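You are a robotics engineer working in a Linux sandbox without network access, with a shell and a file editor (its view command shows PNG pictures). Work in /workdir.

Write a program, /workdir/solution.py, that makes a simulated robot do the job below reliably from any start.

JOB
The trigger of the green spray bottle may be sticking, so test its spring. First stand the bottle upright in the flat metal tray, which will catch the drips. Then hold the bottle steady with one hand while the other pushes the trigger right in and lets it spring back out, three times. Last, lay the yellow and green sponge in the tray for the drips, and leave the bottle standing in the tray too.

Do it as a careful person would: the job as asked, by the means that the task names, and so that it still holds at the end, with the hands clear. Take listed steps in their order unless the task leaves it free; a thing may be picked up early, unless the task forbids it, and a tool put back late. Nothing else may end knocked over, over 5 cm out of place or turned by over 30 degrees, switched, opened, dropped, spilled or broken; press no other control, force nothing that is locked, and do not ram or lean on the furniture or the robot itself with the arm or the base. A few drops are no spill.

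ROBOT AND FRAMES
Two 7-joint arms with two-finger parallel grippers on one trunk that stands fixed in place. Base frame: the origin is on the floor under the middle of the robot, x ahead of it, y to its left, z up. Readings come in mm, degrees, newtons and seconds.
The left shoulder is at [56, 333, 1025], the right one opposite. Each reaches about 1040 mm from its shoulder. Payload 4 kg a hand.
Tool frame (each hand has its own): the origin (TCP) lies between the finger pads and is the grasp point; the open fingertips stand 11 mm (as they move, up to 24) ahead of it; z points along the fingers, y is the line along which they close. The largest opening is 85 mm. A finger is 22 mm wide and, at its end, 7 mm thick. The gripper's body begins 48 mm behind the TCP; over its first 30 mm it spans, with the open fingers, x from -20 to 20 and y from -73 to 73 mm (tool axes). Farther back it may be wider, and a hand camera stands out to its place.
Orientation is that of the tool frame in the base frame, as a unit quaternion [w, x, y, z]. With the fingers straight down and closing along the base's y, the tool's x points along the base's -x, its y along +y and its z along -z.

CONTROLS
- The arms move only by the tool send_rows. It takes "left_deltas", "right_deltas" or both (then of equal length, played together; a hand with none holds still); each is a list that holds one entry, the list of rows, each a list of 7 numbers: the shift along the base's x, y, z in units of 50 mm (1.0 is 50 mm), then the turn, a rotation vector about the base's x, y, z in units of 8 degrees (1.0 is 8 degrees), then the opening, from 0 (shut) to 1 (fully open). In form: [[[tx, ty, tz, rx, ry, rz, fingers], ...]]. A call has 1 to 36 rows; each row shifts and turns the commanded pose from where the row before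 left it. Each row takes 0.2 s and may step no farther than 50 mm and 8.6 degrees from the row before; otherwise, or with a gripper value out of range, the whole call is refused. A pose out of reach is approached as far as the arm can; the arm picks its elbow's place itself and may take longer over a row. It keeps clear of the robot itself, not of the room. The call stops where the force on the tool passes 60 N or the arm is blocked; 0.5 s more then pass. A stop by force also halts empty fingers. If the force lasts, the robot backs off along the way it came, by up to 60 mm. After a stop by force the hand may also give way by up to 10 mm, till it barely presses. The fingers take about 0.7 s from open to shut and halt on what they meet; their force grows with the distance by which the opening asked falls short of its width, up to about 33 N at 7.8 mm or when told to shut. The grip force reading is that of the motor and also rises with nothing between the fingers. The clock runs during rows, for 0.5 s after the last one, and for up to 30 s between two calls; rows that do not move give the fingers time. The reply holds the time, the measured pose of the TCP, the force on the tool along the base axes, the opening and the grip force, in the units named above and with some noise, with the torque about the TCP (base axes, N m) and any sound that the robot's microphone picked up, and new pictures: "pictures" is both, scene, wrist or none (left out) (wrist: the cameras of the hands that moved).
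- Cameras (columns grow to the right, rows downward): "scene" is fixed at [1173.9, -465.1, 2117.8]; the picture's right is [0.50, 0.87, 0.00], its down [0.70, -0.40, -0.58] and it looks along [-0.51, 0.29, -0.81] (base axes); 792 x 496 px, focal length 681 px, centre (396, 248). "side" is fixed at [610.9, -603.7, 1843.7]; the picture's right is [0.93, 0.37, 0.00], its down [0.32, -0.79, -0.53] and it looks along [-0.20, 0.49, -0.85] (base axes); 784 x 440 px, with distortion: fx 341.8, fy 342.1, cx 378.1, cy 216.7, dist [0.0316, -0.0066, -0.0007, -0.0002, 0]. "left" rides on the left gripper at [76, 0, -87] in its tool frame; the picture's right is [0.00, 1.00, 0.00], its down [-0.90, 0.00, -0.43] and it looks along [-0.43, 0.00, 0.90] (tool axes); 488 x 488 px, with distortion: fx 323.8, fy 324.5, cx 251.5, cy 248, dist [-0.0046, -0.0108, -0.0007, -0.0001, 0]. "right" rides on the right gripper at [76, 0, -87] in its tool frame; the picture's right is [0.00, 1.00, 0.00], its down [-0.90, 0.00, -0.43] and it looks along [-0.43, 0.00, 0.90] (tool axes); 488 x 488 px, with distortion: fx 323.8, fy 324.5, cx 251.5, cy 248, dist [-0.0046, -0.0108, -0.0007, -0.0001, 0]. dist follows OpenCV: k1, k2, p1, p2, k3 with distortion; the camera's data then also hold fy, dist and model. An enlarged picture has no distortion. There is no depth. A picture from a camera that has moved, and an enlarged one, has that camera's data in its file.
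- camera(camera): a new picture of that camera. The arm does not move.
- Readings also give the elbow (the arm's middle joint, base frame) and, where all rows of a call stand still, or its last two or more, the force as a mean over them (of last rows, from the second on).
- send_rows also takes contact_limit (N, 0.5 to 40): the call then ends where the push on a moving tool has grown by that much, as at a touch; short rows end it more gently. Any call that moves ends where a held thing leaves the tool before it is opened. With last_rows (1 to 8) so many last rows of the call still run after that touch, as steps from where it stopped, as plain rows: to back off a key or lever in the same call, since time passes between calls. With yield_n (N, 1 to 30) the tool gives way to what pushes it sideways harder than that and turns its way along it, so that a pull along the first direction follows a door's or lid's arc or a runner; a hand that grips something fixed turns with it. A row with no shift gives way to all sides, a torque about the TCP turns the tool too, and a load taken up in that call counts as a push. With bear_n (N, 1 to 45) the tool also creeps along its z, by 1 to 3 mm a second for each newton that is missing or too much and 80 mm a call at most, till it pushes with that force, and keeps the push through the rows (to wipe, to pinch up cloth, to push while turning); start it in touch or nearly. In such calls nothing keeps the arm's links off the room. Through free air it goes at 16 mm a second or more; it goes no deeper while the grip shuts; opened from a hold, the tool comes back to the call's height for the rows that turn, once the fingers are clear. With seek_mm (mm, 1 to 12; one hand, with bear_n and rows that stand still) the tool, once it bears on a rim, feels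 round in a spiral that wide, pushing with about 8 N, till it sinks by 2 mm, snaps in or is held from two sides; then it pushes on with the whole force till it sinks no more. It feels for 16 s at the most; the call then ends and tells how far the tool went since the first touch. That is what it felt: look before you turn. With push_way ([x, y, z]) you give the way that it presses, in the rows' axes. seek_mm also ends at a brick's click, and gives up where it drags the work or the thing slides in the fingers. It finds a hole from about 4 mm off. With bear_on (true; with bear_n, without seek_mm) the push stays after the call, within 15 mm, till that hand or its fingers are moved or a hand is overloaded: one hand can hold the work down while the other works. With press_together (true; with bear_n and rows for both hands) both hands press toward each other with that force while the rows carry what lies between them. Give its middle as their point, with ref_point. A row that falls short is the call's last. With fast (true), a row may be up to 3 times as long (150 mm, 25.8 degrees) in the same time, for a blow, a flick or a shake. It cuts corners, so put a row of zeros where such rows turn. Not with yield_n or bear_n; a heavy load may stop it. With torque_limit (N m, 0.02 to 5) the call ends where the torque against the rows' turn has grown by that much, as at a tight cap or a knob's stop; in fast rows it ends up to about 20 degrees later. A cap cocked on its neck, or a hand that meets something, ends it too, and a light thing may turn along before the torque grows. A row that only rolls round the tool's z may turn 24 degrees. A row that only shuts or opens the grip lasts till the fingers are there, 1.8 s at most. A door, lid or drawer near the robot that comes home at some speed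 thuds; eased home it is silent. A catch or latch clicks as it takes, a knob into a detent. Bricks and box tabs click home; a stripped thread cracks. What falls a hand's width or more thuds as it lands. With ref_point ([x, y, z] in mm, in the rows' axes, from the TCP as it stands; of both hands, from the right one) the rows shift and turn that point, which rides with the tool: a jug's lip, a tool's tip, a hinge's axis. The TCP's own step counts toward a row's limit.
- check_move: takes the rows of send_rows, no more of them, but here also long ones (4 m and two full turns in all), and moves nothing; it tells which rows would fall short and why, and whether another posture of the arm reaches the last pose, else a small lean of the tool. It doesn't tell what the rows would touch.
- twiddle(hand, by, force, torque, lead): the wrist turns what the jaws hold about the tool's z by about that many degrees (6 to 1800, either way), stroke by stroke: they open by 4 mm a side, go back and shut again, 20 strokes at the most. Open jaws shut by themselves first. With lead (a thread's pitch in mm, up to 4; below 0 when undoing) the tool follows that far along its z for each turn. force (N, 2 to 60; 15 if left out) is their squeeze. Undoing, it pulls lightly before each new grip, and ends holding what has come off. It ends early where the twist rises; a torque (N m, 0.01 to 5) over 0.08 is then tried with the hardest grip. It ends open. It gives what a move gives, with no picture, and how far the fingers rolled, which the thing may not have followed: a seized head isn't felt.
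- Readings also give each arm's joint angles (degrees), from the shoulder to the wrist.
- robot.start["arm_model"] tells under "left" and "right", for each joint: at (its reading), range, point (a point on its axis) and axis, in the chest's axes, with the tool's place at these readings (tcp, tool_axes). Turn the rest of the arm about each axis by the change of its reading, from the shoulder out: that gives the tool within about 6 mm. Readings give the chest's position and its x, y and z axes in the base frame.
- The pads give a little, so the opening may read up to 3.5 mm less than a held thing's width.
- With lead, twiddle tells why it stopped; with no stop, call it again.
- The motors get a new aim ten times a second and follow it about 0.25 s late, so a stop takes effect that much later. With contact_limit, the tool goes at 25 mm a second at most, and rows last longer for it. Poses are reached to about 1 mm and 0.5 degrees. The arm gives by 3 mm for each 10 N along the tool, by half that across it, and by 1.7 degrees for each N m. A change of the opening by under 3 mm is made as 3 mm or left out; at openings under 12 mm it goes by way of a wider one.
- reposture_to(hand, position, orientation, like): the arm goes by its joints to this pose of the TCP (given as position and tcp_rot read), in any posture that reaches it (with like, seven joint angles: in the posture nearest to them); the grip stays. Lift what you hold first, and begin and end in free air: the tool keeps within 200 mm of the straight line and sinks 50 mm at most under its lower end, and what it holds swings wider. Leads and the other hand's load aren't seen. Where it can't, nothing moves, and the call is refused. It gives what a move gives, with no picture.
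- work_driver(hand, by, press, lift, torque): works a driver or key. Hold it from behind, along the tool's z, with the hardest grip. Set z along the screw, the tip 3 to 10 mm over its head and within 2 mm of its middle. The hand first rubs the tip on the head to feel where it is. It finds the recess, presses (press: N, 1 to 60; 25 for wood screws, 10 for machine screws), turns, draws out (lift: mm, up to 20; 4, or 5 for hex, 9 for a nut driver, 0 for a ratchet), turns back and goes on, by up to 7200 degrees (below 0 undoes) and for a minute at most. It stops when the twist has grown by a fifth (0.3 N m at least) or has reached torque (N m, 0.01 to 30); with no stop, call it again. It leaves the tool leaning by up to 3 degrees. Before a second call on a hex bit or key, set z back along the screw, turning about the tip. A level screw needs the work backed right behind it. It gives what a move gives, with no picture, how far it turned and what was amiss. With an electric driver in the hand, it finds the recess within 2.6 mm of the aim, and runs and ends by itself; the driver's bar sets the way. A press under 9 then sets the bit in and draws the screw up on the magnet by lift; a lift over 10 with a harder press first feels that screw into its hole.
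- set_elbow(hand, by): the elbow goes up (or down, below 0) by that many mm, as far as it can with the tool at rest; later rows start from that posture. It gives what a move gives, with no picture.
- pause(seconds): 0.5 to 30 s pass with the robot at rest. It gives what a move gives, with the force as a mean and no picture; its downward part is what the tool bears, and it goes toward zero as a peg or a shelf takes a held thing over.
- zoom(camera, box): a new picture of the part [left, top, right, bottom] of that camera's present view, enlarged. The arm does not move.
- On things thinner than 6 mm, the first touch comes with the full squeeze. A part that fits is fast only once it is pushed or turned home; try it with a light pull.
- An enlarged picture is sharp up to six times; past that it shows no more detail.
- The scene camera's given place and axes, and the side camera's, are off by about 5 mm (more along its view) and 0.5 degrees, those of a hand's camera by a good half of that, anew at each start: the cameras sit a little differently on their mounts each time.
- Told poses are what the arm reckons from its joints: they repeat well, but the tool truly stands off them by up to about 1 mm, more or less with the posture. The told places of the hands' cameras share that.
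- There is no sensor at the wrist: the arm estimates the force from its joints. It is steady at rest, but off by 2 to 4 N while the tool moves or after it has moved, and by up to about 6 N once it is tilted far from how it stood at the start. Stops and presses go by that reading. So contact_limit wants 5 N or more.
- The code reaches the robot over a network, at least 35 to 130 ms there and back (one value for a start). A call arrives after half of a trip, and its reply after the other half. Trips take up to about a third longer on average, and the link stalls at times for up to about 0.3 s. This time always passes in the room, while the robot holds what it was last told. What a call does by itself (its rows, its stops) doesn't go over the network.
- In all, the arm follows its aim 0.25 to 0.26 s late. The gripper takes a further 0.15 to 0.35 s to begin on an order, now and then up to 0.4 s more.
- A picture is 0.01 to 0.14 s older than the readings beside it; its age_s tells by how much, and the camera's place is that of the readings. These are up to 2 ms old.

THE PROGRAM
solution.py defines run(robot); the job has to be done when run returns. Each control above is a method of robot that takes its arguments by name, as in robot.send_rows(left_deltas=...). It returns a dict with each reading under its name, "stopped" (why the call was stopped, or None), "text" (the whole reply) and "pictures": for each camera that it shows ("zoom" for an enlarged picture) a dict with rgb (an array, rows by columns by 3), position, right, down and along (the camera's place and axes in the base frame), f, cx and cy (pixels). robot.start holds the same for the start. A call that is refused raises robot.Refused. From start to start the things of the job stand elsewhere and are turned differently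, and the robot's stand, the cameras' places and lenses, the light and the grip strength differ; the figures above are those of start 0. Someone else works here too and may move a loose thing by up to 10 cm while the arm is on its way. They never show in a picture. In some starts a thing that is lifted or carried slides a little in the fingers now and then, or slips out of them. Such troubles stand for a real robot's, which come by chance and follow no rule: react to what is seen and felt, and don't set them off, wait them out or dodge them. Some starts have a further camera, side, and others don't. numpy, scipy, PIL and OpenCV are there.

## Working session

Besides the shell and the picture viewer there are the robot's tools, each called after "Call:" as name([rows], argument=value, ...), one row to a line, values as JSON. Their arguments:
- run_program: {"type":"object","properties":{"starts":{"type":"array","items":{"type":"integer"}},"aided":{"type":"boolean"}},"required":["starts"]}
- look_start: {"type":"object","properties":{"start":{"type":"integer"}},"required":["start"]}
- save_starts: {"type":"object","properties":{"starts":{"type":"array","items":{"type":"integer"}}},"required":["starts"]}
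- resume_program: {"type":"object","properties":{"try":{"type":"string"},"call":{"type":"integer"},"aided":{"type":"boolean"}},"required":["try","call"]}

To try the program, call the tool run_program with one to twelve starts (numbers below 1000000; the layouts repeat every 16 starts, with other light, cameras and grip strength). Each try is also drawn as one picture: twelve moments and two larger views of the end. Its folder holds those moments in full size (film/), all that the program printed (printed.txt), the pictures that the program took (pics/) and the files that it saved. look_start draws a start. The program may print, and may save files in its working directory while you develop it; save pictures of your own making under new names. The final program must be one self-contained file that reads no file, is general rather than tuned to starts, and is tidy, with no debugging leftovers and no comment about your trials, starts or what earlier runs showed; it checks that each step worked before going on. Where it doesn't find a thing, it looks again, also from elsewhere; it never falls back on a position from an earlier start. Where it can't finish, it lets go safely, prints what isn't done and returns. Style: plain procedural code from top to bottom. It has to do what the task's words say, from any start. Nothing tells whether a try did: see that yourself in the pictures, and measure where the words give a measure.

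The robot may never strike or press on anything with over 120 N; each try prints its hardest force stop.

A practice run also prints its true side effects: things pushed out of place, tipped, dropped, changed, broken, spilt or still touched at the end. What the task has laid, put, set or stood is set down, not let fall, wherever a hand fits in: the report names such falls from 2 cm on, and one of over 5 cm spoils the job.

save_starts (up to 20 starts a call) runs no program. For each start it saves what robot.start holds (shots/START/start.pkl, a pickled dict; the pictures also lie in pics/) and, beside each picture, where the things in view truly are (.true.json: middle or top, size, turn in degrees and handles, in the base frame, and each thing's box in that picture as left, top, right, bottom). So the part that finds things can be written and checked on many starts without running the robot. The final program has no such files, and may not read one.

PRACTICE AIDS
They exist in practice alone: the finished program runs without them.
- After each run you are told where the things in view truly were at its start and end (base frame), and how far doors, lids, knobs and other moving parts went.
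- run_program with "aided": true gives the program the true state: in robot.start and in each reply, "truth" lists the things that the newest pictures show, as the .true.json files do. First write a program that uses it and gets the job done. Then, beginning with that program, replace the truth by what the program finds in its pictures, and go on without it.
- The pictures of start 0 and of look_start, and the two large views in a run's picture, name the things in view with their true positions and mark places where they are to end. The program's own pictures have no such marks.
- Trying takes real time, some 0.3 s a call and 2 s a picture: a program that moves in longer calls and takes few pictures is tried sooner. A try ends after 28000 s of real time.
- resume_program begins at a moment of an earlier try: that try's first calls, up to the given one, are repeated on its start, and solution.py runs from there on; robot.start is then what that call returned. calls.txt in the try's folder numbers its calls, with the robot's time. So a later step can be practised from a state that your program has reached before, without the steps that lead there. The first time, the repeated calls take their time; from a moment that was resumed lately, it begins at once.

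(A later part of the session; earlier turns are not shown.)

```bash
cd /workdir && cat dev/main.py
```

```text
TRAY_FLOOR = 4.0
BOTTLE_FOOT = rings((0, 41, 26), (0, 20, 13))
# Where the bottle is gripped: height over its foot, width, and how far the fingers' middle stays behind it.
COLLAR = (174.0, 33.0, 13.0)
HEAD = (207.0, 24.0, 3.0)
LIFT = 40.0
SHOULDERS = {"left": np.array([56.0, 333.0]), "right": np.array([56.0, -333.0])}
SIDE = {"left": 1.0, "right": -1.0}
OTHER = {"left": "right", "right": "left"}
UP = np.array([0.0, 0.0, 1.0])


def wrap(degrees, period=360.0):
    return (degrees + period / 2) % period - period / 2


def bearing(vector):
    return math.degrees(math.atan2(vector[1], vector[0]))


def rotvec(matrix):
    return Rotation.from_matrix(matrix).as_rotvec(degrees=True)


def hand_axes(yaw, pitch=0.0, roll=0.0):
    return turn("z", yaw) @ turn("x", roll) @ turn("y", -pitch) @ np.diag([1.0, -1.0, -1.0])


def backed(pose, by):
    return pose[0] - by * pose[1][:, 2], pose[1]


def raised(pose, by):
    return pose[0] + by * UP, pose[1]


def hand_pose(rig, hand):
    w, x, y, z = rig["now"][hand + "_tcp_rot"]
    return np.array(rig["now"][hand + "_position"], float), Rotation.from_quat([x, y, z, w]).as_matrix()


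def force_on(rig, hand):
    return np.array(rig["now"][hand + "_ft_force"], float)


def width_of(rig, hand):
    return rig["now"][hand + "_grip_width"]


def row(shift, spin, opening):
    return [float(v) for v in (*(np.asarray(shift) / 50), *(np.asarray(spin) / 8), opening)]


def stages(start, end, long_way, step, swing):
    x, y, z, w = Rotation.from_matrix(end[1] @ start[1].T).as_quat()
    yaw = wrap(2 * math.degrees(math.atan2(z, w)))
    if long_way:
        yaw -= math.copysign(360, yaw)
    lean = rotvec(turn("z", -yaw) @ end[1] @ start[1].T)
    shift = end[0] - start[0]
    n = max(1, math.ceil(np.linalg.norm(shift) / step), math.ceil((abs(yaw) + np.linalg.norm(lean)) / swing))
    return [(start[0] + shift * s, turn("z", yaw * s) @ Rotation.from_rotvec(lean * s, degrees=True).as_matrix() @ start[1]) for s in np.linspace(0, 1, n + 1)]


def rows_through(poses, opening):
    return [row(b[0] - a[0], rotvec(b[1] @ a[1].T), opening) for a, b in zip(poses, poses[1:])]


def in_reach(rig, hand, rows):
    try:
        return "fall short" not in rig["robot"].check_move(**{hand + "_deltas": [rows]})["text"]
    except rig["robot"].Refused:
        return False


def route(rig, hand, poses):
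    """For each leg through these poses, whether the wrist has to turn the long way round; None if out of reach."""
    start, rows, ways = hand_pose(rig, hand), [], []
    for end in poses:
        far_turn = np.linalg.norm(rotvec(end[1] @ start[1].T)) > 40
        for long_way in (False, True)[:1 + far_turn]:
            leg = rows_through(stages(start, end, long_way, 250, 40), rig["opening"][hand])
            if in_reach(rig, hand, rows + leg):
                break
        else:
            return None
        start, rows, ways = end, rows + leg, ways + [long_way]
    return ways


def arrived(rig, hand, pose):
    position, axes = hand_pose(rig, hand)
    return np.linalg.norm(position - pose[0]) < 5 and np.linalg.norm(rotvec(axes @ pose[1].T)) < 3


def move(rig, hand, pose, long_way=False, step=40.0, **options):
    rows = rows_through(stages(hand_pose(rig, hand), pose, long_way, step, 8.0), rig["opening"][hand])
    for i in range(0, len(rows), 36):
        rig["now"] = rig["robot"].send_rows(**{hand + "_deltas": [rows[i:i + 36]]}, **options)
        if rig["now"]["stopped"]:
            break
    return arrived(rig, hand, pose)


def swing_to(rig, hand, pose, **posture):
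    x, y, z, w = Rotation.from_matrix(pose[1]).as_quat().tolist()
    try:
        rig["now"] = rig["robot"].reposture_to(hand=hand, position=pose[0].tolist(), orientation=[w, x, y, z], **posture)
    except rig["robot"].Refused:
        return False
    return arrived(rig, hand, pose)


def travel(rig, hand, pose, **options):
    ways = route(rig, hand, [pose])
    return bool(ways) and move(rig, hand, pose, ways[0], **options)


def rest(rig):
    rig["now"] = rig["robot"].pause(seconds=0.7)


def set_jaws(rig, hand, width):
    rig["opening"][hand] = width / 85
    rig["now"] = rig["robot"].send_rows(**{hand + "_deltas": [[row(np.zeros(3), np.zeros(3), width / 85)]]})


def rise(rig, hand):
    position, axes = hand_pose(rig, hand)
    if position[2] < BENCH + 320:
        for back in (0.0, 0.08, 0.2):
            pose = np.append(position[:2] + back * (SHOULDERS[hand] - position[:2]), BENCH + 330), axes
            if route(rig, hand, [pose]):
                break
        move(rig, hand, pose)


def lower(rig, hand):
    """Lower what the hand holds, if anything, until it rests."""
    if width_of(rig, hand) > 15:
        move(rig, hand, raised(hand_pose(rig, hand), -LIFT - 12), step=5, contact_limit=7)


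def let_go(rig, hand):
    set_jaws(rig, hand, 85)
    move(rig, hand, backed(hand_pose(rig, hand), 80), step=20)


def look(rig, camera):
    return make_view(rig["robot"].camera(camera=camera)["pictures"][camera])


def perch(rig, hand, point):
    """Bring the hand's camera high over the near side of a point, with the elbow up."""
    outward = point[:2] - SHOULDERS[hand]
    distance = np.linalg.norm(outward)
    radius = np.clip(distance - 225, 330, 540)
    pitch = 17 + math.degrees(math.atan2(distance - radius - 30, 480))
    pose = np.append(SHOULDERS[hand] + outward * radius / distance, BENCH + 400), hand_axes(bearing(outward), pitch)
    if not arrived(rig, hand, pose):
        rise(rig, hand)
        if not swing_to(rig, hand, pose, like=[-SIDE[hand] * bearing(outward), -10, 0, 90, 0, 70, 0]):
            travel(rig, hand, pose)


def search(rig, hand, finder, hint):
    spots = [np.array([x, SIDE[hand] * y]) for x, y in ((600, 400), (600, 80), (560, 680), (780, 300))]
    for spot in spots if hint is None else [hint] + spots:
        perch(rig, hand, spot)
        pose, score = finder(look(rig, hand))
        if pose is not None and np.linalg.norm(pose[:2] - spot[:2]) > 150:
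            perch(rig, hand, pose)
            pose, score = finder(look(rig, hand))
        if score > 0.55:
            return pose
    return None


def locate(rig, finder, fixed_views, likely_hand):
    """The hand on a thing's side of the bench and the thing's pose, or None for the pose."""
    hint, _ = max((finder(view) for view in fixed_views), key=lambda f: f[1])
    first = likely_hand if hint is None else "left" if hint[1] > 0 else "right"
    for hand in (first, OTHER[first]):
        pose = search(rig, hand, finder, hint if hand == first else None)
        if pose is not None:
            return hand if pose[1] * SIDE[hand] > -150 else OTHER[hand], pose
        perch(rig, hand, np.array([600.0, 400.0 * SIDE[hand]]))
    return first, None


def offset(a, b):
    return np.linalg.norm(a[:2] - b[:2]) + 0.7 * abs(wrap(a[3] - b[3]))


def see_tray(rig, hand, near, reach=150.0):
    middle, yaw, support = find_tray([look(rig, hand)], near, reach)
    if support > 0.2:
        rig["tray"] = middle, yaw
    return support > 0.2


def locate_tray(rig, hand, hint):
    for spot in (hint, np.array([560.0, 0.0]), np.array([560.0, -220.0 * SIDE[hand]]), np.array([560.0, 220.0 * SIDE[hand]])):
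        perch(rig, hand, spot)
        if see_tray(rig, hand, spot, 250.0):
            return True
    return False


def tray_axes(rig, hand):
    return turn("z", 90 * SIDE[hand] + wrap(rig["tray"][1] - 90, 180))[:2, :2]


def tray_place(rig, hand, along):
    """The point this far from the tray's middle toward the end on this hand's side, at an easy reach."""
    middle, axes = rig["tray"][0], tray_axes(rig, hand)
    return middle + axes @ [along, np.clip((540 - middle[0]) * axes[0, 1], -30, 30)]


def depth_in_tray(rig, outline, pose):
    """How far the points of a thing's outline lie inside the tray's outer edge."""
    middle, yaw = rig["tray"]
    points = (outline @ axes_of(pose).T + pose[:3])[:, :2]
    return (TRAY_HALF - np.abs((points - middle) @ turn("z", yaw)[:2, :2])).min(axis=1)


def over_rim(rig, bottle):
    depth = depth_in_tray(rig, BOTTLE_FOOT, bottle)
    return depth.max() > -8 and depth.min() < TRAY_RIM + 8


def stands_in_tray(rig, bottle):
    return bottle[4] == 0 and depth_in_tray(rig, BOTTLE_FOOT, bottle).min() > TRAY_RIM


def bottle_way(rig, hand, bottle, along):
    """Where the bottle has yet to pass: beside the tray, broadside over the rim, and turned to face the other hand."""
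    broadside = bottle[3] + wrap(rig["tray"][1] + 90 - bottle[3], 180)
    way = [np.array([*tray_place(rig, hand, at), BENCH, yaw, 0, 0, 0]) for at, yaw in ((250, broadside), (along, broadside), (along, -90 * SIDE[hand]))]
    if stands_in_tray(rig, bottle):
        return way[2:] if offset(bottle, way[2]) > 30 or abs(wrap(bottle[3] - way[2][3])) > 15 else []
    return way[1:] if offset(bottle, way[0]) < 45 else way


def head_grips(rig, hand, bottle):
    """Grips from above as (turn from the nozzle, lean toward the nozzle, roll, part), the deepest and straightest first."""
    present = bearing(hand_pose(rig, hand)[1][:, 0])
    spins = sorted((0, 180), key=lambda spin: abs(wrap(bottle[3] + spin - present)))
    for part, leans, rolls in ((COLLAR, (0, -18, 12, -36), (0,)), (HEAD, (0, -20, 20, -38, 38), (0, 7, -7))):
        for roll in rolls:
            for lean in leans:
                for spin in spins:
                    yield spin, lean, roll, part


def head_pose(bottle, grip):
    spin, lean, roll, part = grip
    axes = hand_axes(bottle[3], -lean, roll) @ turn("z", spin)
    return bottle[:3] + UP * part[0] - part[2] * axes[:, 2], axes


def holds(rig, hand, part):
    return abs(width_of(rig, hand) - part[1]) < 3.5 and rig["now"][hand + "_grasp_force"] > 10


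def beside(hand, pose):
    """A little to the side of a pose, from where the hand's camera sees past the bottle's head."""
    sideways = pose[1][:, 1]
    return pose[0] + math.copysign(60, (SHOULDERS[hand] - pose[0][:2]) @ sideways[:2]) * sideways, pose[1]


def refit_bottle(rig, hand, bottle):
    """The pose of the bottle if the hand's camera shows it upright, else None."""
    view = look(rig, hand)
    for _ in range(2):
        floor = BENCH + TRAY_FLOOR * (depth_in_tray(rig, BOTTLE_FOOT, bottle).min() > 0)
        pose, score = fit(view, BOTTLE, np.array([*bottle[:2], floor, *bottle[3:]]), STANDING)
        if score > 0.75 or (bottle := find_bottle(view)[0]) is None:
            break
        if bottle[4] != 0:
            return None
    return pose if score > 0.55 else None


def take_head(rig, hand, bottle, way):
    """Close the hand on the bottle so that it can go on along this way; give its pose and the grip, or None."""
    for _ in range(4):
        for grip in head_grips(rig, hand, bottle):
            held = head_pose(bottle, grip)
            onward = [raised(head_pose(place, grip), LIFT) for place in [bottle] + way[:3 if grip[3] == COLLAR else 1]]
            ways = route(rig, hand, [beside(hand, backed(held, 80)), backed(held, 70), held] + (onward if way else []))
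            if ways:
                break
        else:
            return None
        move(rig, hand, beside(hand, backed(held, 80)), ways[0])
        seen = refit_bottle(rig, hand, bottle)
        if seen is None:
            return None
        moved, bottle = offset(seen, bottle), seen
        if moved > 20:
            continue
        held = head_pose(bottle, grip)
        move(rig, hand, backed(held, 70))
        if move(rig, hand, held, step=10, contact_limit=8):
            seen = refit_bottle(rig, hand, bottle)
            if seen is not None and offset(seen, bottle) < 10:
                set_jaws(rig, hand, 0)
                if holds(rig, hand, grip[3]):
                    return bottle, grip
        let_go(rig, hand)
    return None


def held_place(rig, hand, grip):
    position, axes = hand_pose(rig, hand)
    x, y, _ = position + grip[3][2] * axes[:, 2]
    return np.array([x, y, BENCH, bearing(axes[:, 1]) + 90 + grip[0], 0, 0, 0])


def carry(rig, hand, grip, goal):
    """Carry the bottle in short, felt steps. If it slides down or is held up, go no farther than level ground and give False."""
    part, end = grip[3], raised(head_pose(goal, grip), LIFT)
    ways = route(rig, hand, [end])
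    rest(rig)
    if not ways:
        return False
    extra = 0.0
    for stage in stages(hand_pose(rig, hand), end, ways[0], 30, 24):
        stopped = not arrived(rig, hand, raised(stage, extra)) and not move(rig, hand, raised(stage, extra), step=10, contact_limit=5)
        if stopped or not holds(rig, hand, part):
            rest(rig)
        lagging = np.linalg.norm(hand_pose(rig, hand)[0] - raised(stage, extra)[0]) > 45
        slid = not holds(rig, hand, part) or (stopped and part == HEAD)
        if width_of(rig, hand) < 15 or ((extra or slid or lagging) and not over_rim(rig, held_place(rig, hand, grip))):
            return False
        if slid and not extra:
            extra = 26.0
            move(rig, hand, raised(hand_pose(rig, hand), extra), step=10)
    return not extra


def righting(bottle, heading, camera_side):
    """Poses of a hand on the collar of a fallen bottle, from lying to standing and turned to this heading."""
    axis = axes_of(bottle)[:, 2]
    collar = bottle[:3] + COLLAR[0] * axis
    heel = np.append(bottle[:2], BENCH)
    lying = collar + 9 * UP, hand_axes(bottle[3] + camera_side)
    poses = []
    for s in np.linspace(0, 1, 13):
        swing = turn("z", bottle[3] + s * wrap(heading - bottle[3])) @ turn("y", -s * bottle[4]) @ turn("z", -bottle[3])
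        poses.append((heel + swing @ (lying[0] - heel), swing @ lying[1]))
    return poses


def right_bottle(rig, hand, bottle):
    """Take a fallen bottle by the collar, swing it up over its heel and stand it on level ground; give where."""
    outward = bearing(bottle[:2] - SHOULDERS[hand])
    for aside, camera_side in ((a, c) for a in (0, -45, 45, -90, 90) for c in (0, 180)):
        poses = righting(bottle, outward + aside * SIDE[hand], camera_side)
        ways = route(rig, hand, [raised(poses[0], 260), poses[0]] + poses[3::3] + [raised(poses[-1], LIFT)])
        if ways:
            break
    else:
        return bottle
    set_jaws(rig, hand, 54)
    move(rig, hand, raised(poses[0], 260), ways[0])
    move(rig, hand, raised(poses[0], 150))
    seen, score = fit(look(rig, hand), BOTTLE, bottle, LYING, 400)
    if score > 0.6 and offset(seen, bottle) < 30:
        bottle = seen
        poses = righting(bottle, outward + aside * SIDE[hand], camera_side)
        move(rig, hand, raised(poses[0], 80))
        move(rig, hand, poses[0], step=10, contact_limit=7)
        set_jaws(rig, hand, 0)
        for pose in poses[1:]:
            if holds(rig, hand, COLLAR):
                move(rig, hand, pose, step=12)
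    if holds(rig, hand, COLLAR):
        position, axes = raised(hand_pose(rig, hand), 25)
        bottle = np.array([*(position + 9 * axes[:, 2])[:2], BENCH, 0, 0, 0, 0])
        depth = depth_in_tray(rig, np.zeros((1, 3)), bottle)[0]
        level = bottle[:2] if not -55 < depth < 75 else tray_place(rig, hand, 85 if depth > 0 else 255)
        move(rig, hand, (position, axes), step=10)
        move(rig, hand, (position + np.append(level - bottle[:2], 0), axes), step=10)
        lower(rig, hand)
        bottle[:2] = level
    set_jaws(rig, hand, 54)
    move(rig, hand, backed(hand_pose(rig, hand), 100), step=20)
    set_jaws(rig, hand, 85)
    return bottle


def stand_bottle(rig, hand, bottle, along):
    """Stand the bottle in the tray, facing the other hand; give its pose, or None."""
    seen = bottle
    for _ in range(12):
        bottle = search(rig, hand, find_bottle, bottle) if seen is None else seen
        if bottle is None or not locate_tray(rig, OTHER[hand], rig["tray"][0]):
            return None
        seen = None
        if bottle[4] != 0:
            bottle = right_bottle(rig, hand, bottle)
            continue
        way = bottle_way(rig, hand, bottle, along)
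        if not way:
            return bottle
        taken = take_head(rig, hand, bottle, way)
        if taken is None:
            continue
        bottle, grip = taken
        move(rig, hand, raised(head_pose(bottle, grip), BENCH + LIFT - bottle[2]), step=10)
        for _ in range(6 if grip[3] == COLLAR else 1):
            if not way or not carry(rig, hand, grip, way[0]):
                break
            see_tray(rig, OTHER[hand], rig["tray"][0])
            way = bottle_way(rig, hand, way[0], along)
        bottle = held_place(rig, hand, grip)
        lower(rig, hand)
        let_go(rig, hand)
        travel(rig, hand, beside(hand, hand_pose(rig, hand)))
        seen = refit_bottle(rig, hand, bottle)
    return None


def push_rows(holder, way, pushes, braces):
    steps = {OTHER[holder]: pushes, holder: braces}
    return {hand + "_deltas": [[row(step * way, np.zeros(3), 0) for step in steps[hand]]] for hand in steps}


def trigger_angle(rig, pusher, bottle):
    pose, score = fit(look(rig, pusher), BOTTLE, np.array([*bottle[:6], 10]), [3, 3, 3, 0, 0, 0, 6], 300)
    return pose[6] if score > 0.6 else math.nan


def press_trigger(rig, holder, bottle):
    """Push in small steps, the holder bracing against them, until the trigger is at its stop; then draw back."""
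    pusher, way = OTHER[holder], -axes_of(bottle)[:, 0]
    home, start, unloaded = hand_pose(rig, holder)[0], hand_pose(rig, pusher)[0], force_on(rig, pusher)
    pushed = braced = drift = 0.0
    touch, closed, right_in = None, [], False
    for step in [18.0] + [2.5] * 36:
        brace = 0.0 if touch is None else drift
        rig["now"] = rig["robot"].send_rows(**push_rows(holder, way, [step], [-brace]))
        pushed, braced = pushed + step, braced + brace
        drift = (hand_pose(rig, holder)[0] - home) @ way
        closed.append((hand_pose(rig, pusher)[0] - start) @ way - drift)
        force = (unloaded - force_on(rig, pusher)) @ way
        print("  press", round(pushed, 1), round(braced, 1), round(drift, 1), round(closed[-1], 1), round(force, 1), width_of(rig, holder))
        if touch is None and drift > 0.7:
            touch = closed[-1]
        right_in = touch is not None and closed[-1] - touch > 9 and closed[-1] - closed[-3] < 1.5
        if right_in or force > 50 or closed[-1] > 58 or rig["now"]["stopped"]:
            break
    print("angle in", trigger_angle(rig, pusher, bottle))
    rig["now"] = rig["robot"].send_rows(**push_rows(holder, way, [(28 - pushed) / 2] * 2 + [-28], [braced / 2] * 2 + [0]))
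    print("angle out", trigger_angle(rig, pusher, bottle))
    return right_in


def test_trigger(rig, holder, bottle, wanted):
    """Hold the bottle and work its trigger; give the number of full strokes."""
    pusher, strokes = OTHER[holder], 0
    taken = take_head(rig, holder, bottle, [])
    if taken is None:
        return 0
    bottle, grip = taken
    way = -axes_of(bottle)[:, 0]
    camera_side = np.cross(way, UP) * SIDE[holder]
    ready = bottle[:3] + UP * 164 - way * 100, np.column_stack([camera_side, np.cross(way, camera_side), way])
    away = raised(backed(ready, 90), 30)
    if stands_in_tray(rig, bottle):
        set_jaws(rig, pusher, 0)
        if travel(rig, pusher, away) and move(rig, pusher, ready, step=25):
            while strokes < wanted and holds(rig, holder, grip[3]) and press_trigger(rig, holder, bottle):
                strokes += 1
            move(rig, pusher, away)
        set_jaws(rig, pusher, 85)
    let_go(rig, holder)
    return strokes


def sponge_grips(hand, sponge):
    outward = bearing(sponge[:2] - SHOULDERS[hand])
    yaw = outward + wrap(sponge[3] - outward, 180)
    for pitch, roll in ((20, 0), (38, 0), (30, 12), (30, -12), (0, 0), (50, 0), (30, 24), (30, -24)):
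        yield yaw - sponge[3], pitch, roll


def sponge_pose(sponge, grip):
    axes = hand_axes(sponge[3] + grip[0], grip[1], grip[2])
    return sponge[:3] + UP * (8 + 0.5 * abs(grip[2])) - 6 * axes[:, 2], axes


def refit_sponge(rig, hand, sponge):
    view = look(rig, hand)
    pose, score = fit(view, SPONGE, sponge, STANDING)
    if score < 0.75:
        pose, score = max((pose, score), find_sponge(view), key=lambda f: f[1])
    pose[3] = sponge[3] + wrap(pose[3] - sponge[3], 180)
    return pose if score > 0.6 else None


def holds_sponge(rig, hand):
    return rig["now"][hand + "_grasp_force"] > 2.5


def take_sponge(rig, hand, sponge):
    """Close the hand gently on the sponge; give its pose and the grip, or None."""
    for _ in range(4):
        for grip in sponge_grips(hand, sponge):
            held = sponge_pose(sponge, grip)
            ways = route(rig, hand, [raised(backed(held, 140), 100), backed(held, 140), backed(held, 55), held])
            if ways:
                break
        else:
            return None
        move(rig, hand, raised(backed(held, 140), 100), ways[0])
        for distance in (140, 55):
            move(rig, hand, backed(sponge_pose(sponge, grip), distance))
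            seen = refit_sponge(rig, hand, sponge)
            if seen is None:
                return None
            moved, sponge = offset(seen, sponge), seen
            if moved > 20:
                break
        else:
            held = sponge_pose(sponge, grip)
            move(rig, hand, backed(held, 50))
            move(rig, hand, held, step=10, contact_limit=7)
            set_jaws(rig, hand, 44)
            if holds_sponge(rig, hand):
                return sponge, grip
            let_go(rig, hand)
    return None


def carry_sponge(rig, hand, sponge, grip, bottle):
    """Carry the sponge to the free end of the tray and put it down; give where it should lie."""
    move(rig, hand, raised(sponge_pose(sponge, grip), LIFT), step=12)
    for _ in range(4):
        view = look(rig, OTHER[hand])
        see_tray(rig, OTHER[hand], rig["tray"][0])
        seen, score = find_bottle(view)
        bottle = seen if score > 0.6 else bottle
        along = (bottle[:2] - rig["tray"][0]) @ tray_axes(rig, hand)[:, 0] + 160
        goal = np.array([*tray_place(rig, hand, np.clip(along, 60, 125)), BENCH + 16, -grip[0], 0, 0, 0])
        above = raised(sponge_pose(goal, grip), LIFT)
        if not holds_sponge(rig, hand) or np.linalg.norm(hand_pose(rig, hand)[0] - above[0]) < 20 or not travel(rig, hand, above, step=20):
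            break
    position, axes = hand_pose(rig, hand)
    if holds_sponge(rig, hand):
        move(rig, hand, (position - UP * (LIFT - TRAY_FLOOR), axes), step=5, contact_limit=7)
    let_go(rig, hand)
    return position


def lay_sponge(rig, hand, sponge, bottle):
    for _ in range(8):
        if sponge is None or not locate_tray(rig, OTHER[hand], rig["tray"][0]):
            return False
        if depth_in_tray(rig, SPONGE[0][2], sponge).min() > TRAY_RIM:
            return True
        taken = take_sponge(rig, hand, sponge)
        sponge = search(rig, hand, find_sponge, sponge if taken is None else carry_sponge(rig, hand, *taken, bottle))
    return False


def do_job(rig):
    """Give what isn't done, or None."""
    pictures = rig["robot"].start["pictures"]
    fixed_views = [make_view(pictures[camera]) for camera in ("scene", "side") if camera in pictures]
    for hand in SIDE:
        rise(rig, hand)
    holder, bottle = locate(rig, find_bottle, fixed_views, "left")
    if bottle is None:
        return "all of the job, as the bottle wasn't found"
    tray, _, _ = find_tray(fixed_views)
    if not locate_tray(rig, OTHER[holder], np.array([560.0, 0.0]) if tray is None else tray):
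        return "all of the job, as the tray wasn't found"

    strokes = 0
    for _ in range(4):
        bottle = stand_bottle(rig, holder, bottle, 85)
        if bottle is None:
            return "standing the bottle in the tray, the test of its trigger and laying the sponge"
        strokes += test_trigger(rig, holder, bottle, 3 - strokes)
        if strokes == 3:
            break
        bottle = search(rig, holder, find_bottle, bottle)
    else:
        return f"the test of the trigger ({strokes} of 3 strokes made) and laying the sponge"

    perch(rig, holder, rig["tray"][0])
    carrier, sponge = locate(rig, find_sponge, fixed_views, OTHER[holder])
    if carrier == holder and sponge is not None:
        bottle = stand_bottle(rig, holder, search(rig, holder, find_bottle, bottle), -45)
    if bottle is None or not lay_sponge(rig, carrier, sponge, bottle):
        return "laying the sponge in the tray"
    bottle = search(rig, holder, find_bottle, bottle)
    if bottle is None or not stands_in_tray(rig, bottle) and stand_bottle(rig, holder, bottle, 85) is None:
        return "leaving the bottle standing in the tray"
    return None


def run(robot):
    rig = {"robot": robot, "now": robot.start, "opening": {"left": 1.0, "right": 1.0}}
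    try:
        undone = do_job(rig)
    except robot.Refused as refusal:
        undone = f"the rest of the job, as the robot refused a move ({refusal})"
    for hand in SIDE:
        if rig["opening"][hand] < 1:
            lower(rig, hand)
            let_go(rig, hand)
        rise(rig, hand)
    print("The job is done." if undone is None else f"Not done: {undone}.")
```

```bash
cd /workdir && cat dev/logwrap.py dev/build.sh dev/digest.py dev/show.sh dev/data.py dev/t3.py dev/t1.py; ls runs dev
```

```text
import json, sys, pickle
_run = run
np.set_printoptions(precision=1, suppress=True, linewidth=200)
_T = {}
def _truth(r):
    for t in r.get("truth") or []:
        _T[t["name"]] = t
    return {t["name"]: t for t in r.get("truth") or []}
def _short(t):
    out = []
    b = t.get("small spray bottle")
    if b:
        a = b["yaw"] + 180
        p = np.array(b["centre"]) - 8.5 * turn("z", a)[:, 0]
        out.append(f"B({p[0]:.0f},{p[1]:.0f},{b['foot_top_z'][0]:.0f} {wrap(a):.0f} t{b['tilt']})")
    if "small spray bottle trigger" in t: out.append(f"g{t['small spray bottle trigger']['now']}")
    if "drying tray" in t: out.append(f"T({t['drying tray']['centre'][0]:.0f},{t['drying tray']['centre'][1]:.0f} {t['drying tray']['yaw']:.0f})")
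    if "sponge" in t: out.append("S({:.0f},{:.0f},{:.0f})".format(*t["sponge"]["centre"]))
    return " ".join(out)
class _Log:
    def __init__(s, robot):
        s.r = robot; s.start = robot.start; s.Refused = robot.Refused; s.n = 0; s.log = []
    def __getattr__(s, name):
        def call(**kw):
            f = sys._getframe(1); chain = []
            while f and len(chain) < 3: chain.append(f.f_code.co_name); f = f.f_back
            try:
                r = getattr(s.r, name)(**kw)
            except s.r.Refused as e:
                print("REFUSED", name, chain, e); raise
            s.n += 1
            t = _truth(r)
            if name == "check_move":
                if "fall short" in r["text"]: print("   check:", r["text"][:130])
            elif name in ("camera", "zoom"):
                print(f"#{s.n} {name} {kw.get('camera')} {'<'.join(chain[1:])} {_short(t)}")
                p = dict(r["pictures"][kw["camera"] if name == "camera" else "zoom"])
                p["rgb"] = cv2.imencode(".png", p["rgb"])[1]
                pickle.dump({"pic": p, "truth": dict(_T), "seen": list(t), "chain": chain[1:], "camera": kw["camera"]}, open(f"v{s.n:03d}.pkl", "wb"))
            elif chain[0] != "press_trigger":
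                h = kw.get("hand") or ("left" if "left_deltas" in kw else "right")
                extra = [l for l in r["text"].split("\n") if not l.startswith(("time", "left_", "right_", "chest", "left joints", "right joints"))]
                print(f"#{s.n} t{r['time']} {'<'.join(chain)} {h[0]} {np.round(r[h + '_position']).astype(int).tolist()} w{r[h + '_grip_width']} g{r[h + '_grasp_force']} F{r[h + '_ft_force']} q{np.round(r[h + '_joint angles']).astype(int).tolist()} {_short(t)} {' '.join(extra)[:150]}")
            else:
                print("   ", _short(t), end="")
            return r
        return call
def _spy(name):
    f = globals()[name]
    def g(*a, **k):
        out = f(*a, **k)
        if sys._getframe(1).f_code.co_name not in ("best_fit", "<genexpr>", "<listcomp>") or name != "fit":
            print("   ", name, out)
        return out
    globals()[name] = g
for _n in ("fit", "find_bottle", "find_sponge", "find_tray"): _spy(_n)
def run(robot):
    print("start", _short(_truth(robot.start)))
    _run(_Log(robot))
    print("END" + " " * 3000)
cd /workdir && cat dev/vision.py dev/main.py dev/logwrap.py > solution.py && python3 -c "import solution"
import sys,re,glob
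import numpy as np
for d in sorted(sum((glob.glob(f'/workdir/runs/{a}_start*') for a in sys.argv[1:]),[]),key=lambda d:(d.split('/')[-1][:3],int(d.split('start')[-1]))):
    L=open(d+'/printed.txt').read().split('\n')
    g=[float(m.group(1)) for l in L for m in re.finditer(r' g(-?\d+\.\d)(?= T\(| S\(|  press|#| *$)',l)]
    peaks=[];cur=0
    for v in g:
        if v>1: cur=max(cur,v)
        elif cur: peaks.append(cur);cur=0
    P=[re.search(r'press (\S+) (\S+) (\S+) (\S+) (\S+)',l) for l in L]; P=[[float(x) for x in m.groups()] for m in P if m]
    fmax=max([p[4] for p in P],default=0)
    first=[P[i][3] for i in range(len(P)) if P[i][2]>0.7 and (i==0 or P[i][1]==0 and P[i-1][2]<=0.7)]
    ch=[round(float(l.split()[1]),3) for l in L if l.startswith('change ')]
    ev=[];last={}
    for l in L:
        n=l.split()[0] if l.startswith('#') else ''
        for k,pat in (('B',r'B\((-?\d+),(-?\d+),(-?\d+) (-?\d+) t(\d+)'),('T',r'T\((-?\d+),(-?\d+)'),('S',r'S\((-?\d+),(-?\d+),(-?\d+)')):
            m=re.search(pat,l)
            if not m: continue
            v=np.array([int(x) for x in m.groups()])
            if k in last:
                dd=np.linalg.norm(v[:2]-last[k][:2])
                busy=('carry' in l and k=='B') or (k=='S' and re.search('move<lay_sponge|move<bring',l))
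                if dd>(6 if k=='T' else 12) and not busy: ev.append(f'{n}{k}moved{dd:.0f}')
                if k=='B' and last[k][2]-v[2]>4 and 'set_down' not in l: ev.append(f'{n}slide{last[k][2]-v[2]}')
                if k=='B' and v[4]>5>=last[k][4]: ev.append(f'{n}tilt{v[4]}')
            last[k]=v
        if 'move<stand_bottle' in l and ' w24' in l: ev.append(n+'liftslip')
        if 'stopped' in l and 'as much as was asked' not in l: ev.append(n+'STOP:'+l.split('stopped')[1][9:50])
        if 'as much as was asked' in l and re.search('move<take_',l): ev.append(n+'TAKECONTACT')
        if 'REFUSED' in l or 'Traceback' in l: ev.append(l[:120])
    print(d.split('/')[-1],'peaks',peaks,'F',fmax,'touch',first,'chg',max(ch,default=0),'grasps',sum('set_jaws<take_head' in l for l in L),sum('set_jaws<take_sponge' in l for l in L),' '.join(ev),'|',' '.join(l.strip() for l in L if re.match('presses|sponge |Not done|The ',l)))
# usage: show.sh RUN PATTERN
grep -E "$2" runs/$1/printed.txt | sed -E 's/ q\[[^]]*\]//; s/ S\([^)]*\)//; s/ g-?0\.0 T/ T/; s/; the commanded.*//; s/the force on the tool changed by as much as was asked/CONTACT/; s/<stand_bottle//; s/ \(left hand\)//' | cut -c1-170
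import sys; sys.path.insert(0,'/workdir/dev')
from ov import *
import pickle,glob
def views(*runs):
    for r in runs:
        for f in sorted(glob.glob(f'/workdir/runs/{r}_start*/**/v[0-9]*.pkl',recursive=True)):
            d=pickle.load(open(f,'rb')); d['file']=f
            yield d
def view_of(d):
    p=dict(d['pic']); p['rgb']=cv2.imdecode(p['rgb'],1); return make_view(p)
def wrap(a,p=360): return (a+p/2)%p-p/2
import sys; sys.path.insert(0,'/workdir/dev')
from ov import *
ims=[]
for p in sys.argv[1:]:
    v=make_view(load(p)); pose,s=find_bottle(v); print(p,np.round(pose,1),round(s,2))
    ims.append(np.vstack([overlay(v,BOTTLE,pose),masks(v)]))
cv2.imwrite('/workdir/tmp/a.png',np.hstack(ims))
import sys,time,pickle; sys.path.insert(0,'/workdir/dev')
from ov import *
np.set_printoptions(precision=0,suppress=True,linewidth=170)
w=lambda a,m=360:(a+m/2)%m-m/2
for s in range(int(sys.argv[1]),int(sys.argv[2])):
    d=pickle.load(open(f'/workdir/shots/{s}/start.pkl','rb'))
    t={x['name']:x for c in ('side','scene') for x in json.load(open(f'/workdir/shots/{s}/pics/000_{c}.true.json'))['things']}
    out=f'{s}'
    for cam in ('scene','side'):
        v=make_view(d['pictures'][cam]); t0=time.time()
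        p,sc=find_bottle(v); tb=true_bottle(t['small spray bottle']); t1=time.time()
        out+=f' | B {np.linalg.norm(p[:2]-tb[:2]):.0f} {w(p[3]-tb[3]):.0f} {sc:.2f}' if p is not None else ' | B none'
        p,sc=find_sponge(v); t2=time.time()
        out+=f' S {np.linalg.norm(p[:2]-t["sponge"]["centre"][:2]):.0f} {sc:.2f}' if p is not None else ' S none'
        c,yaw,sc=find_tray([v]); t3=time.time()
        out+=f' T {np.linalg.norm(c-t["drying tray"]["centre"][:2]):.0f} {w(yaw-t["drying tray"]["yaw"],180):.0f} {sc:.2f}'
    print(out,f'[{t1-t0:.1f} {t2-t1:.1f} {t3-t2:.1f}]',flush=True)
dev:
base.py
build.sh
data.py
digest.py
logwrap.py
main.py
main_v1.py
mont.py
ov.py
rect.py
show.sh
stats.py
t1.py
t2.py
t3.py
t4.py
t5.py
t6.py
t7.py
vision.py

runs:
002_start0
003_start0
004_start0
005_start0
008_start0
009_start0
009_start1
009_start13
009_start2
010_start0
010_start13
010_start3
010_start4
010_start5
010_start6
011_start10
011_start11
011_start12
011_start13
011_start14
011_start15
011_start16
011_start17
011_start18
011_start7
011_start8
011_start9
```

```bash
cd /workdir && cat dev/ov.py; ls runs/009_start0/pics | head -60; ls runs/009_start13/pics | head -80
```

```text
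import sys; sys.path.insert(0,'/workdir/dev')
from rect import load
from vision import *
import json
def true_bottle(t):
    a=t['yaw']+180; p=np.array(t['centre'])-8.5*turn('z',a)[:,0]; return np.array([p[0],p[1],t['foot_top_z'][0],a,0,0,0])
def overlay(view,shape,pose,im=None):
    if im is None: im=np.clip(view['rgb'][:,:,::-1]*1.3,0,255).astype(np.uint8).copy()
    c=draw(view,shape,pose,np.zeros(2),im.shape[:2])
    for k,col in ((1,(255,0,255)),(2,(255,255,0)),(3,(0,0,255)),(4,(0,0,255))):
        cs,_=cv2.findContours((c==k).astype(np.uint8),cv2.RETR_LIST,cv2.CHAIN_APPROX_NONE); cv2.drawContours(im,cs,-1,col,1)
    return im
def masks(view): return (np.dstack([view[YELLOW],view[GREEN],view[ORANGE]])*255).astype(np.uint8)
000_left.json
000_left.png
000_right.json
000_right.png
000_scene.json
000_scene.png
000_side.json
000_side.png
007_left.json
007_left.png
010_right.json
010_right.png
012_left.json
012_left.png
013_right.json
013_right.png
021_left.json
021_left.png
025_left.json
025_left.png
028_right.json
028_right.png
040_left.json
040_left.png
042_left.json
042_left.png
044_left.json
044_left.png
047_left.json
047_left.png
048_right.json
048_right.png
055_left.json
055_left.png
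060_left.json
060_left.png
063_left.json
063_left.png
065_left.json
065_left.png
068_left.json
068_left.png
069_right.json
069_right.png
076_left.json
076_left.png
081_left.json
081_left.png
083_left.json
083_left.png
086_left.json
086_left.png
088_left.json
088_left.png
089_right.json
089_right.png
098_left.json
098_left.png
103_left.json
103_left.png
000_left.json
000_left.png
000_right.json
000_right.png
000_scene.json
000_scene.png
000_side.json
000_side.png
007_left.json
007_left.png
010_right.json
010_right.png
012_left.json
012_left.png
013_right.json
013_right.png
020_left.json
020_left.png
024_left.json
024_left.png
027_right.json
027_right.png
039_left.json
039_left.png
041_left.json
041_left.png
044_left.json
044_left.png
046_left.json
046_left.png
047_right.json
047_right.png
055_left.json
055_left.png
059_left.json
059_left.png
062_left.json
062_left.png
064_left.json
064_left.png
067_left.json
067_left.png
068_right.json
068_right.png
075_left.json
075_left.png
080_left.json
080_left.png
083_left.json
083_left.png
085_left.json
085_left.png
088_left.json
088_left.png
089_right.json
089_right.png
096_left.json
096_left.png
101_left.json
101_left.png
104_left.json
104_left.png
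106_left.json
106_left.png
109_left.json
109_left.png
110_right.json
110_right.png
117_left.json
117_left.png
```

Call:
run_program(starts=[19,20,0,13], aided=true)

```text
start 19: the program ran to its end; ended at 188 s after 173 calls; force stops 0; side effects: none; picture: runs/012_start19/film.png
truly, at the start (base frame, mm): small spray bottle middle [531.0, 462.0, 972.0], turned 144.0 degrees; drying tray middle [548.0, -20.0, 869.0], turned -90.0 degrees; small spray bottle trigger middle [556.0, 444.0, 1040.0], turned to -0.0 degrees (shut 0.0, open 20.0); sponge middle [548.0, -443.0, 876.0]; wooden spoon middle [713.0, -70.0, 868.0], turned 88.0 degrees
truly, at the end (base frame, mm): small spray bottle middle [541.0, 57.0, 976.0], turned 90.0 degrees; drying tray middle [548.0, -20.0, 869.0], turned -90.0 degrees; small spray bottle trigger middle [541.0, 26.0, 1044.0], turned to -0.0 degrees (shut 0.0, open 20.0); sponge middle [537.0, -91.0, 880.0]
truly, parts that move: small spray bottle trigger turns from 0 (shut) to 20 (open) degrees: -0 at the start, -0 to 20 on the way, -0 at the end; kitchen scale tare button slides from 0 (shut) to 2 (open) mm: -0 at the start, -0 to -0 on the way, -0 at the end; bench burner knob turns from 0 (shut) to 160 (open) degrees: 0 at the start, 0 to 0 on the way, 0 at the end; bench burner spark button slides from 0 (shut) to 6 (open) mm: -0 at the start, -0 to -0 on the way, -0 at the end; dial turns from 0 (shut) to 355 (open) degrees: 0 at the start, 0 to 0 on the way, 0 at the end

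start 20: the program ran to its end; ended at 192 s after 171 calls; force stops 0; side effects: none; picture: runs/012_start20/film.png
truly, at the start (base frame, mm): small spray bottle middle [566.0, 505.0, 972.0], turned 173.0 degrees; drying tray middle [532.0, 80.0, 869.0], turned -90.0 degrees; small spray bottle trigger middle [597.0, 501.0, 1040.0], turned to -0.0 degrees (shut 0.0, open 20.0); sponge middle [612.0, -269.0, 876.0]; wooden spoon middle [697.0, 30.0, 868.0], turned 88.0 degrees; bench burner knob middle [832.0, -172.0, 923.0], turned to 0.0 degrees (shut 0.0, open 160.0)
truly, at the end (base frame, mm): small spray bottle middle [539.0, 153.0, 976.0], turned 88.0 degrees; drying tray middle [532.0, 80.0, 869.0], turned -90.0 degrees; small spray bottle trigger middle [538.0, 123.0, 1044.0], turned to -0.0 degrees (shut 0.0, open 20.0); sponge middle [537.0, 1.0, 880.0]
truly, parts that move: small spray bottle trigger turns from 0 (shut) to 20 (open) degrees: -0 at the start, -0 to 20 on the way, -0 at the end; bench burner knob turns from 0 (shut) to 160 (open) degrees: 0 at the start, 0 to 0 on the way, 0 at the end; kitchen scale tare button slides from 0 (shut) to 2 (open) mm: -0 at the start, -0 to -0 on the way, -0 at the end; bench burner spark button slides from 0 (shut) to 6 (open) mm: -0 at the start, -0 to -0 on the way, -0 at the end; dial turns from 0 (shut) to 355 (open) degrees: 0 at the start, 0 to 0 on the way, 0 at the end

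start 0: the program ran to its end; ended at 179 s after 162 calls; force stops 0; side effects: none; picture: runs/012_start0/film.png
truly, at the start (base frame, mm): small spray bottle middle [579.0, 465.0, 972.0], turned -4.0 degrees; drying tray middle [544.0, 80.0, 869.0], turned -90.0 degrees; small spray bottle trigger middle [548.0, 467.0, 1040.0], turned to -0.0 degrees (shut 0.0, open 20.0); sponge middle [556.0, -467.0, 876.0]; wooden spoon middle [709.0, 30.0, 868.0], turned 88.0 degrees
truly, at the end (base frame, mm): small spray bottle middle [540.0, 152.0, 976.0], turned 90.0 degrees; drying tray middle [544.0, 80.0, 869.0], turned -90.0 degrees; small spray bottle trigger middle [540.0, 121.0, 1044.0], turned to -0.0 degrees (shut 0.0, open 20.0); sponge middle [540.0, -1.0, 880.0]
truly, parts that move: small spray bottle trigger turns from 0 (shut) to 20 (open) degrees: -0 at the start, -0 to 20 on the way, -0 at the end; kitchen scale tare button slides from 0 (shut) to 2 (open) mm: -0 at the start, -0 to -0 on the way, -0 at the end; bench burner knob turns from 0 (shut) to 160 (open) degrees: 0 at the start, 0 to 0 on the way, 0 at the end; bench burner spark button slides from 0 (shut) to 6 (open) mm: -0 at the start, -0 to -0 on the way, -0 at the end; dial turns from 0 (shut) to 355 (open) degrees: 0 at the start, 0 to 0 on the way, 0 at the end

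start 13: the program ran to its end; ended at 179 s after 165 calls; force stops 0; side effects: none; picture: runs/012_start13/film.png
truly, at the start (base frame, mm): small spray bottle middle [643.0, 424.0, 972.0], turned -170.0 degrees; drying tray middle [584.0, 56.0, 869.0], turned -88.0 degrees; small spray bottle trigger middle [674.0, 430.0, 1040.0], turned to -0.0 degrees (shut 0.0, open 20.0); sponge middle [800.0, -346.0, 876.0]
truly, at the end (base frame, mm): small spray bottle middle [549.0, 129.0, 976.0], turned 90.0 degrees; drying tray middle [584.0, 56.0, 869.0], turned -88.0 degrees; small spray bottle trigger middle [549.0, 99.0, 1044.0], turned to -0.0 degrees (shut 0.0, open 20.0); sponge middle [546.0, -22.0, 880.0]
truly, parts that move: small spray bottle trigger turns from 0 (shut) to 20 (open) degrees: -0 at the start, -0 to 20 on the way, -0 at the end; kitchen scale tare button slides from 0 (shut) to 2 (open) mm: -0 at the start, -0 to -0 on the way, -0 at the end; bench burner knob turns from 0 (shut) to 160 (open) degrees: 0 at the start, 0 to 0 on the way, 0 at the end; bench burner spark button slides from 0 (shut) to 6 (open) mm: -0 at the start, -0 to -0 on the way, -0 at the end; dial turns from 0 (shut) to 355 (open) degrees: 0 at the start, 0 to 0 on the way, 0 at the end
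```

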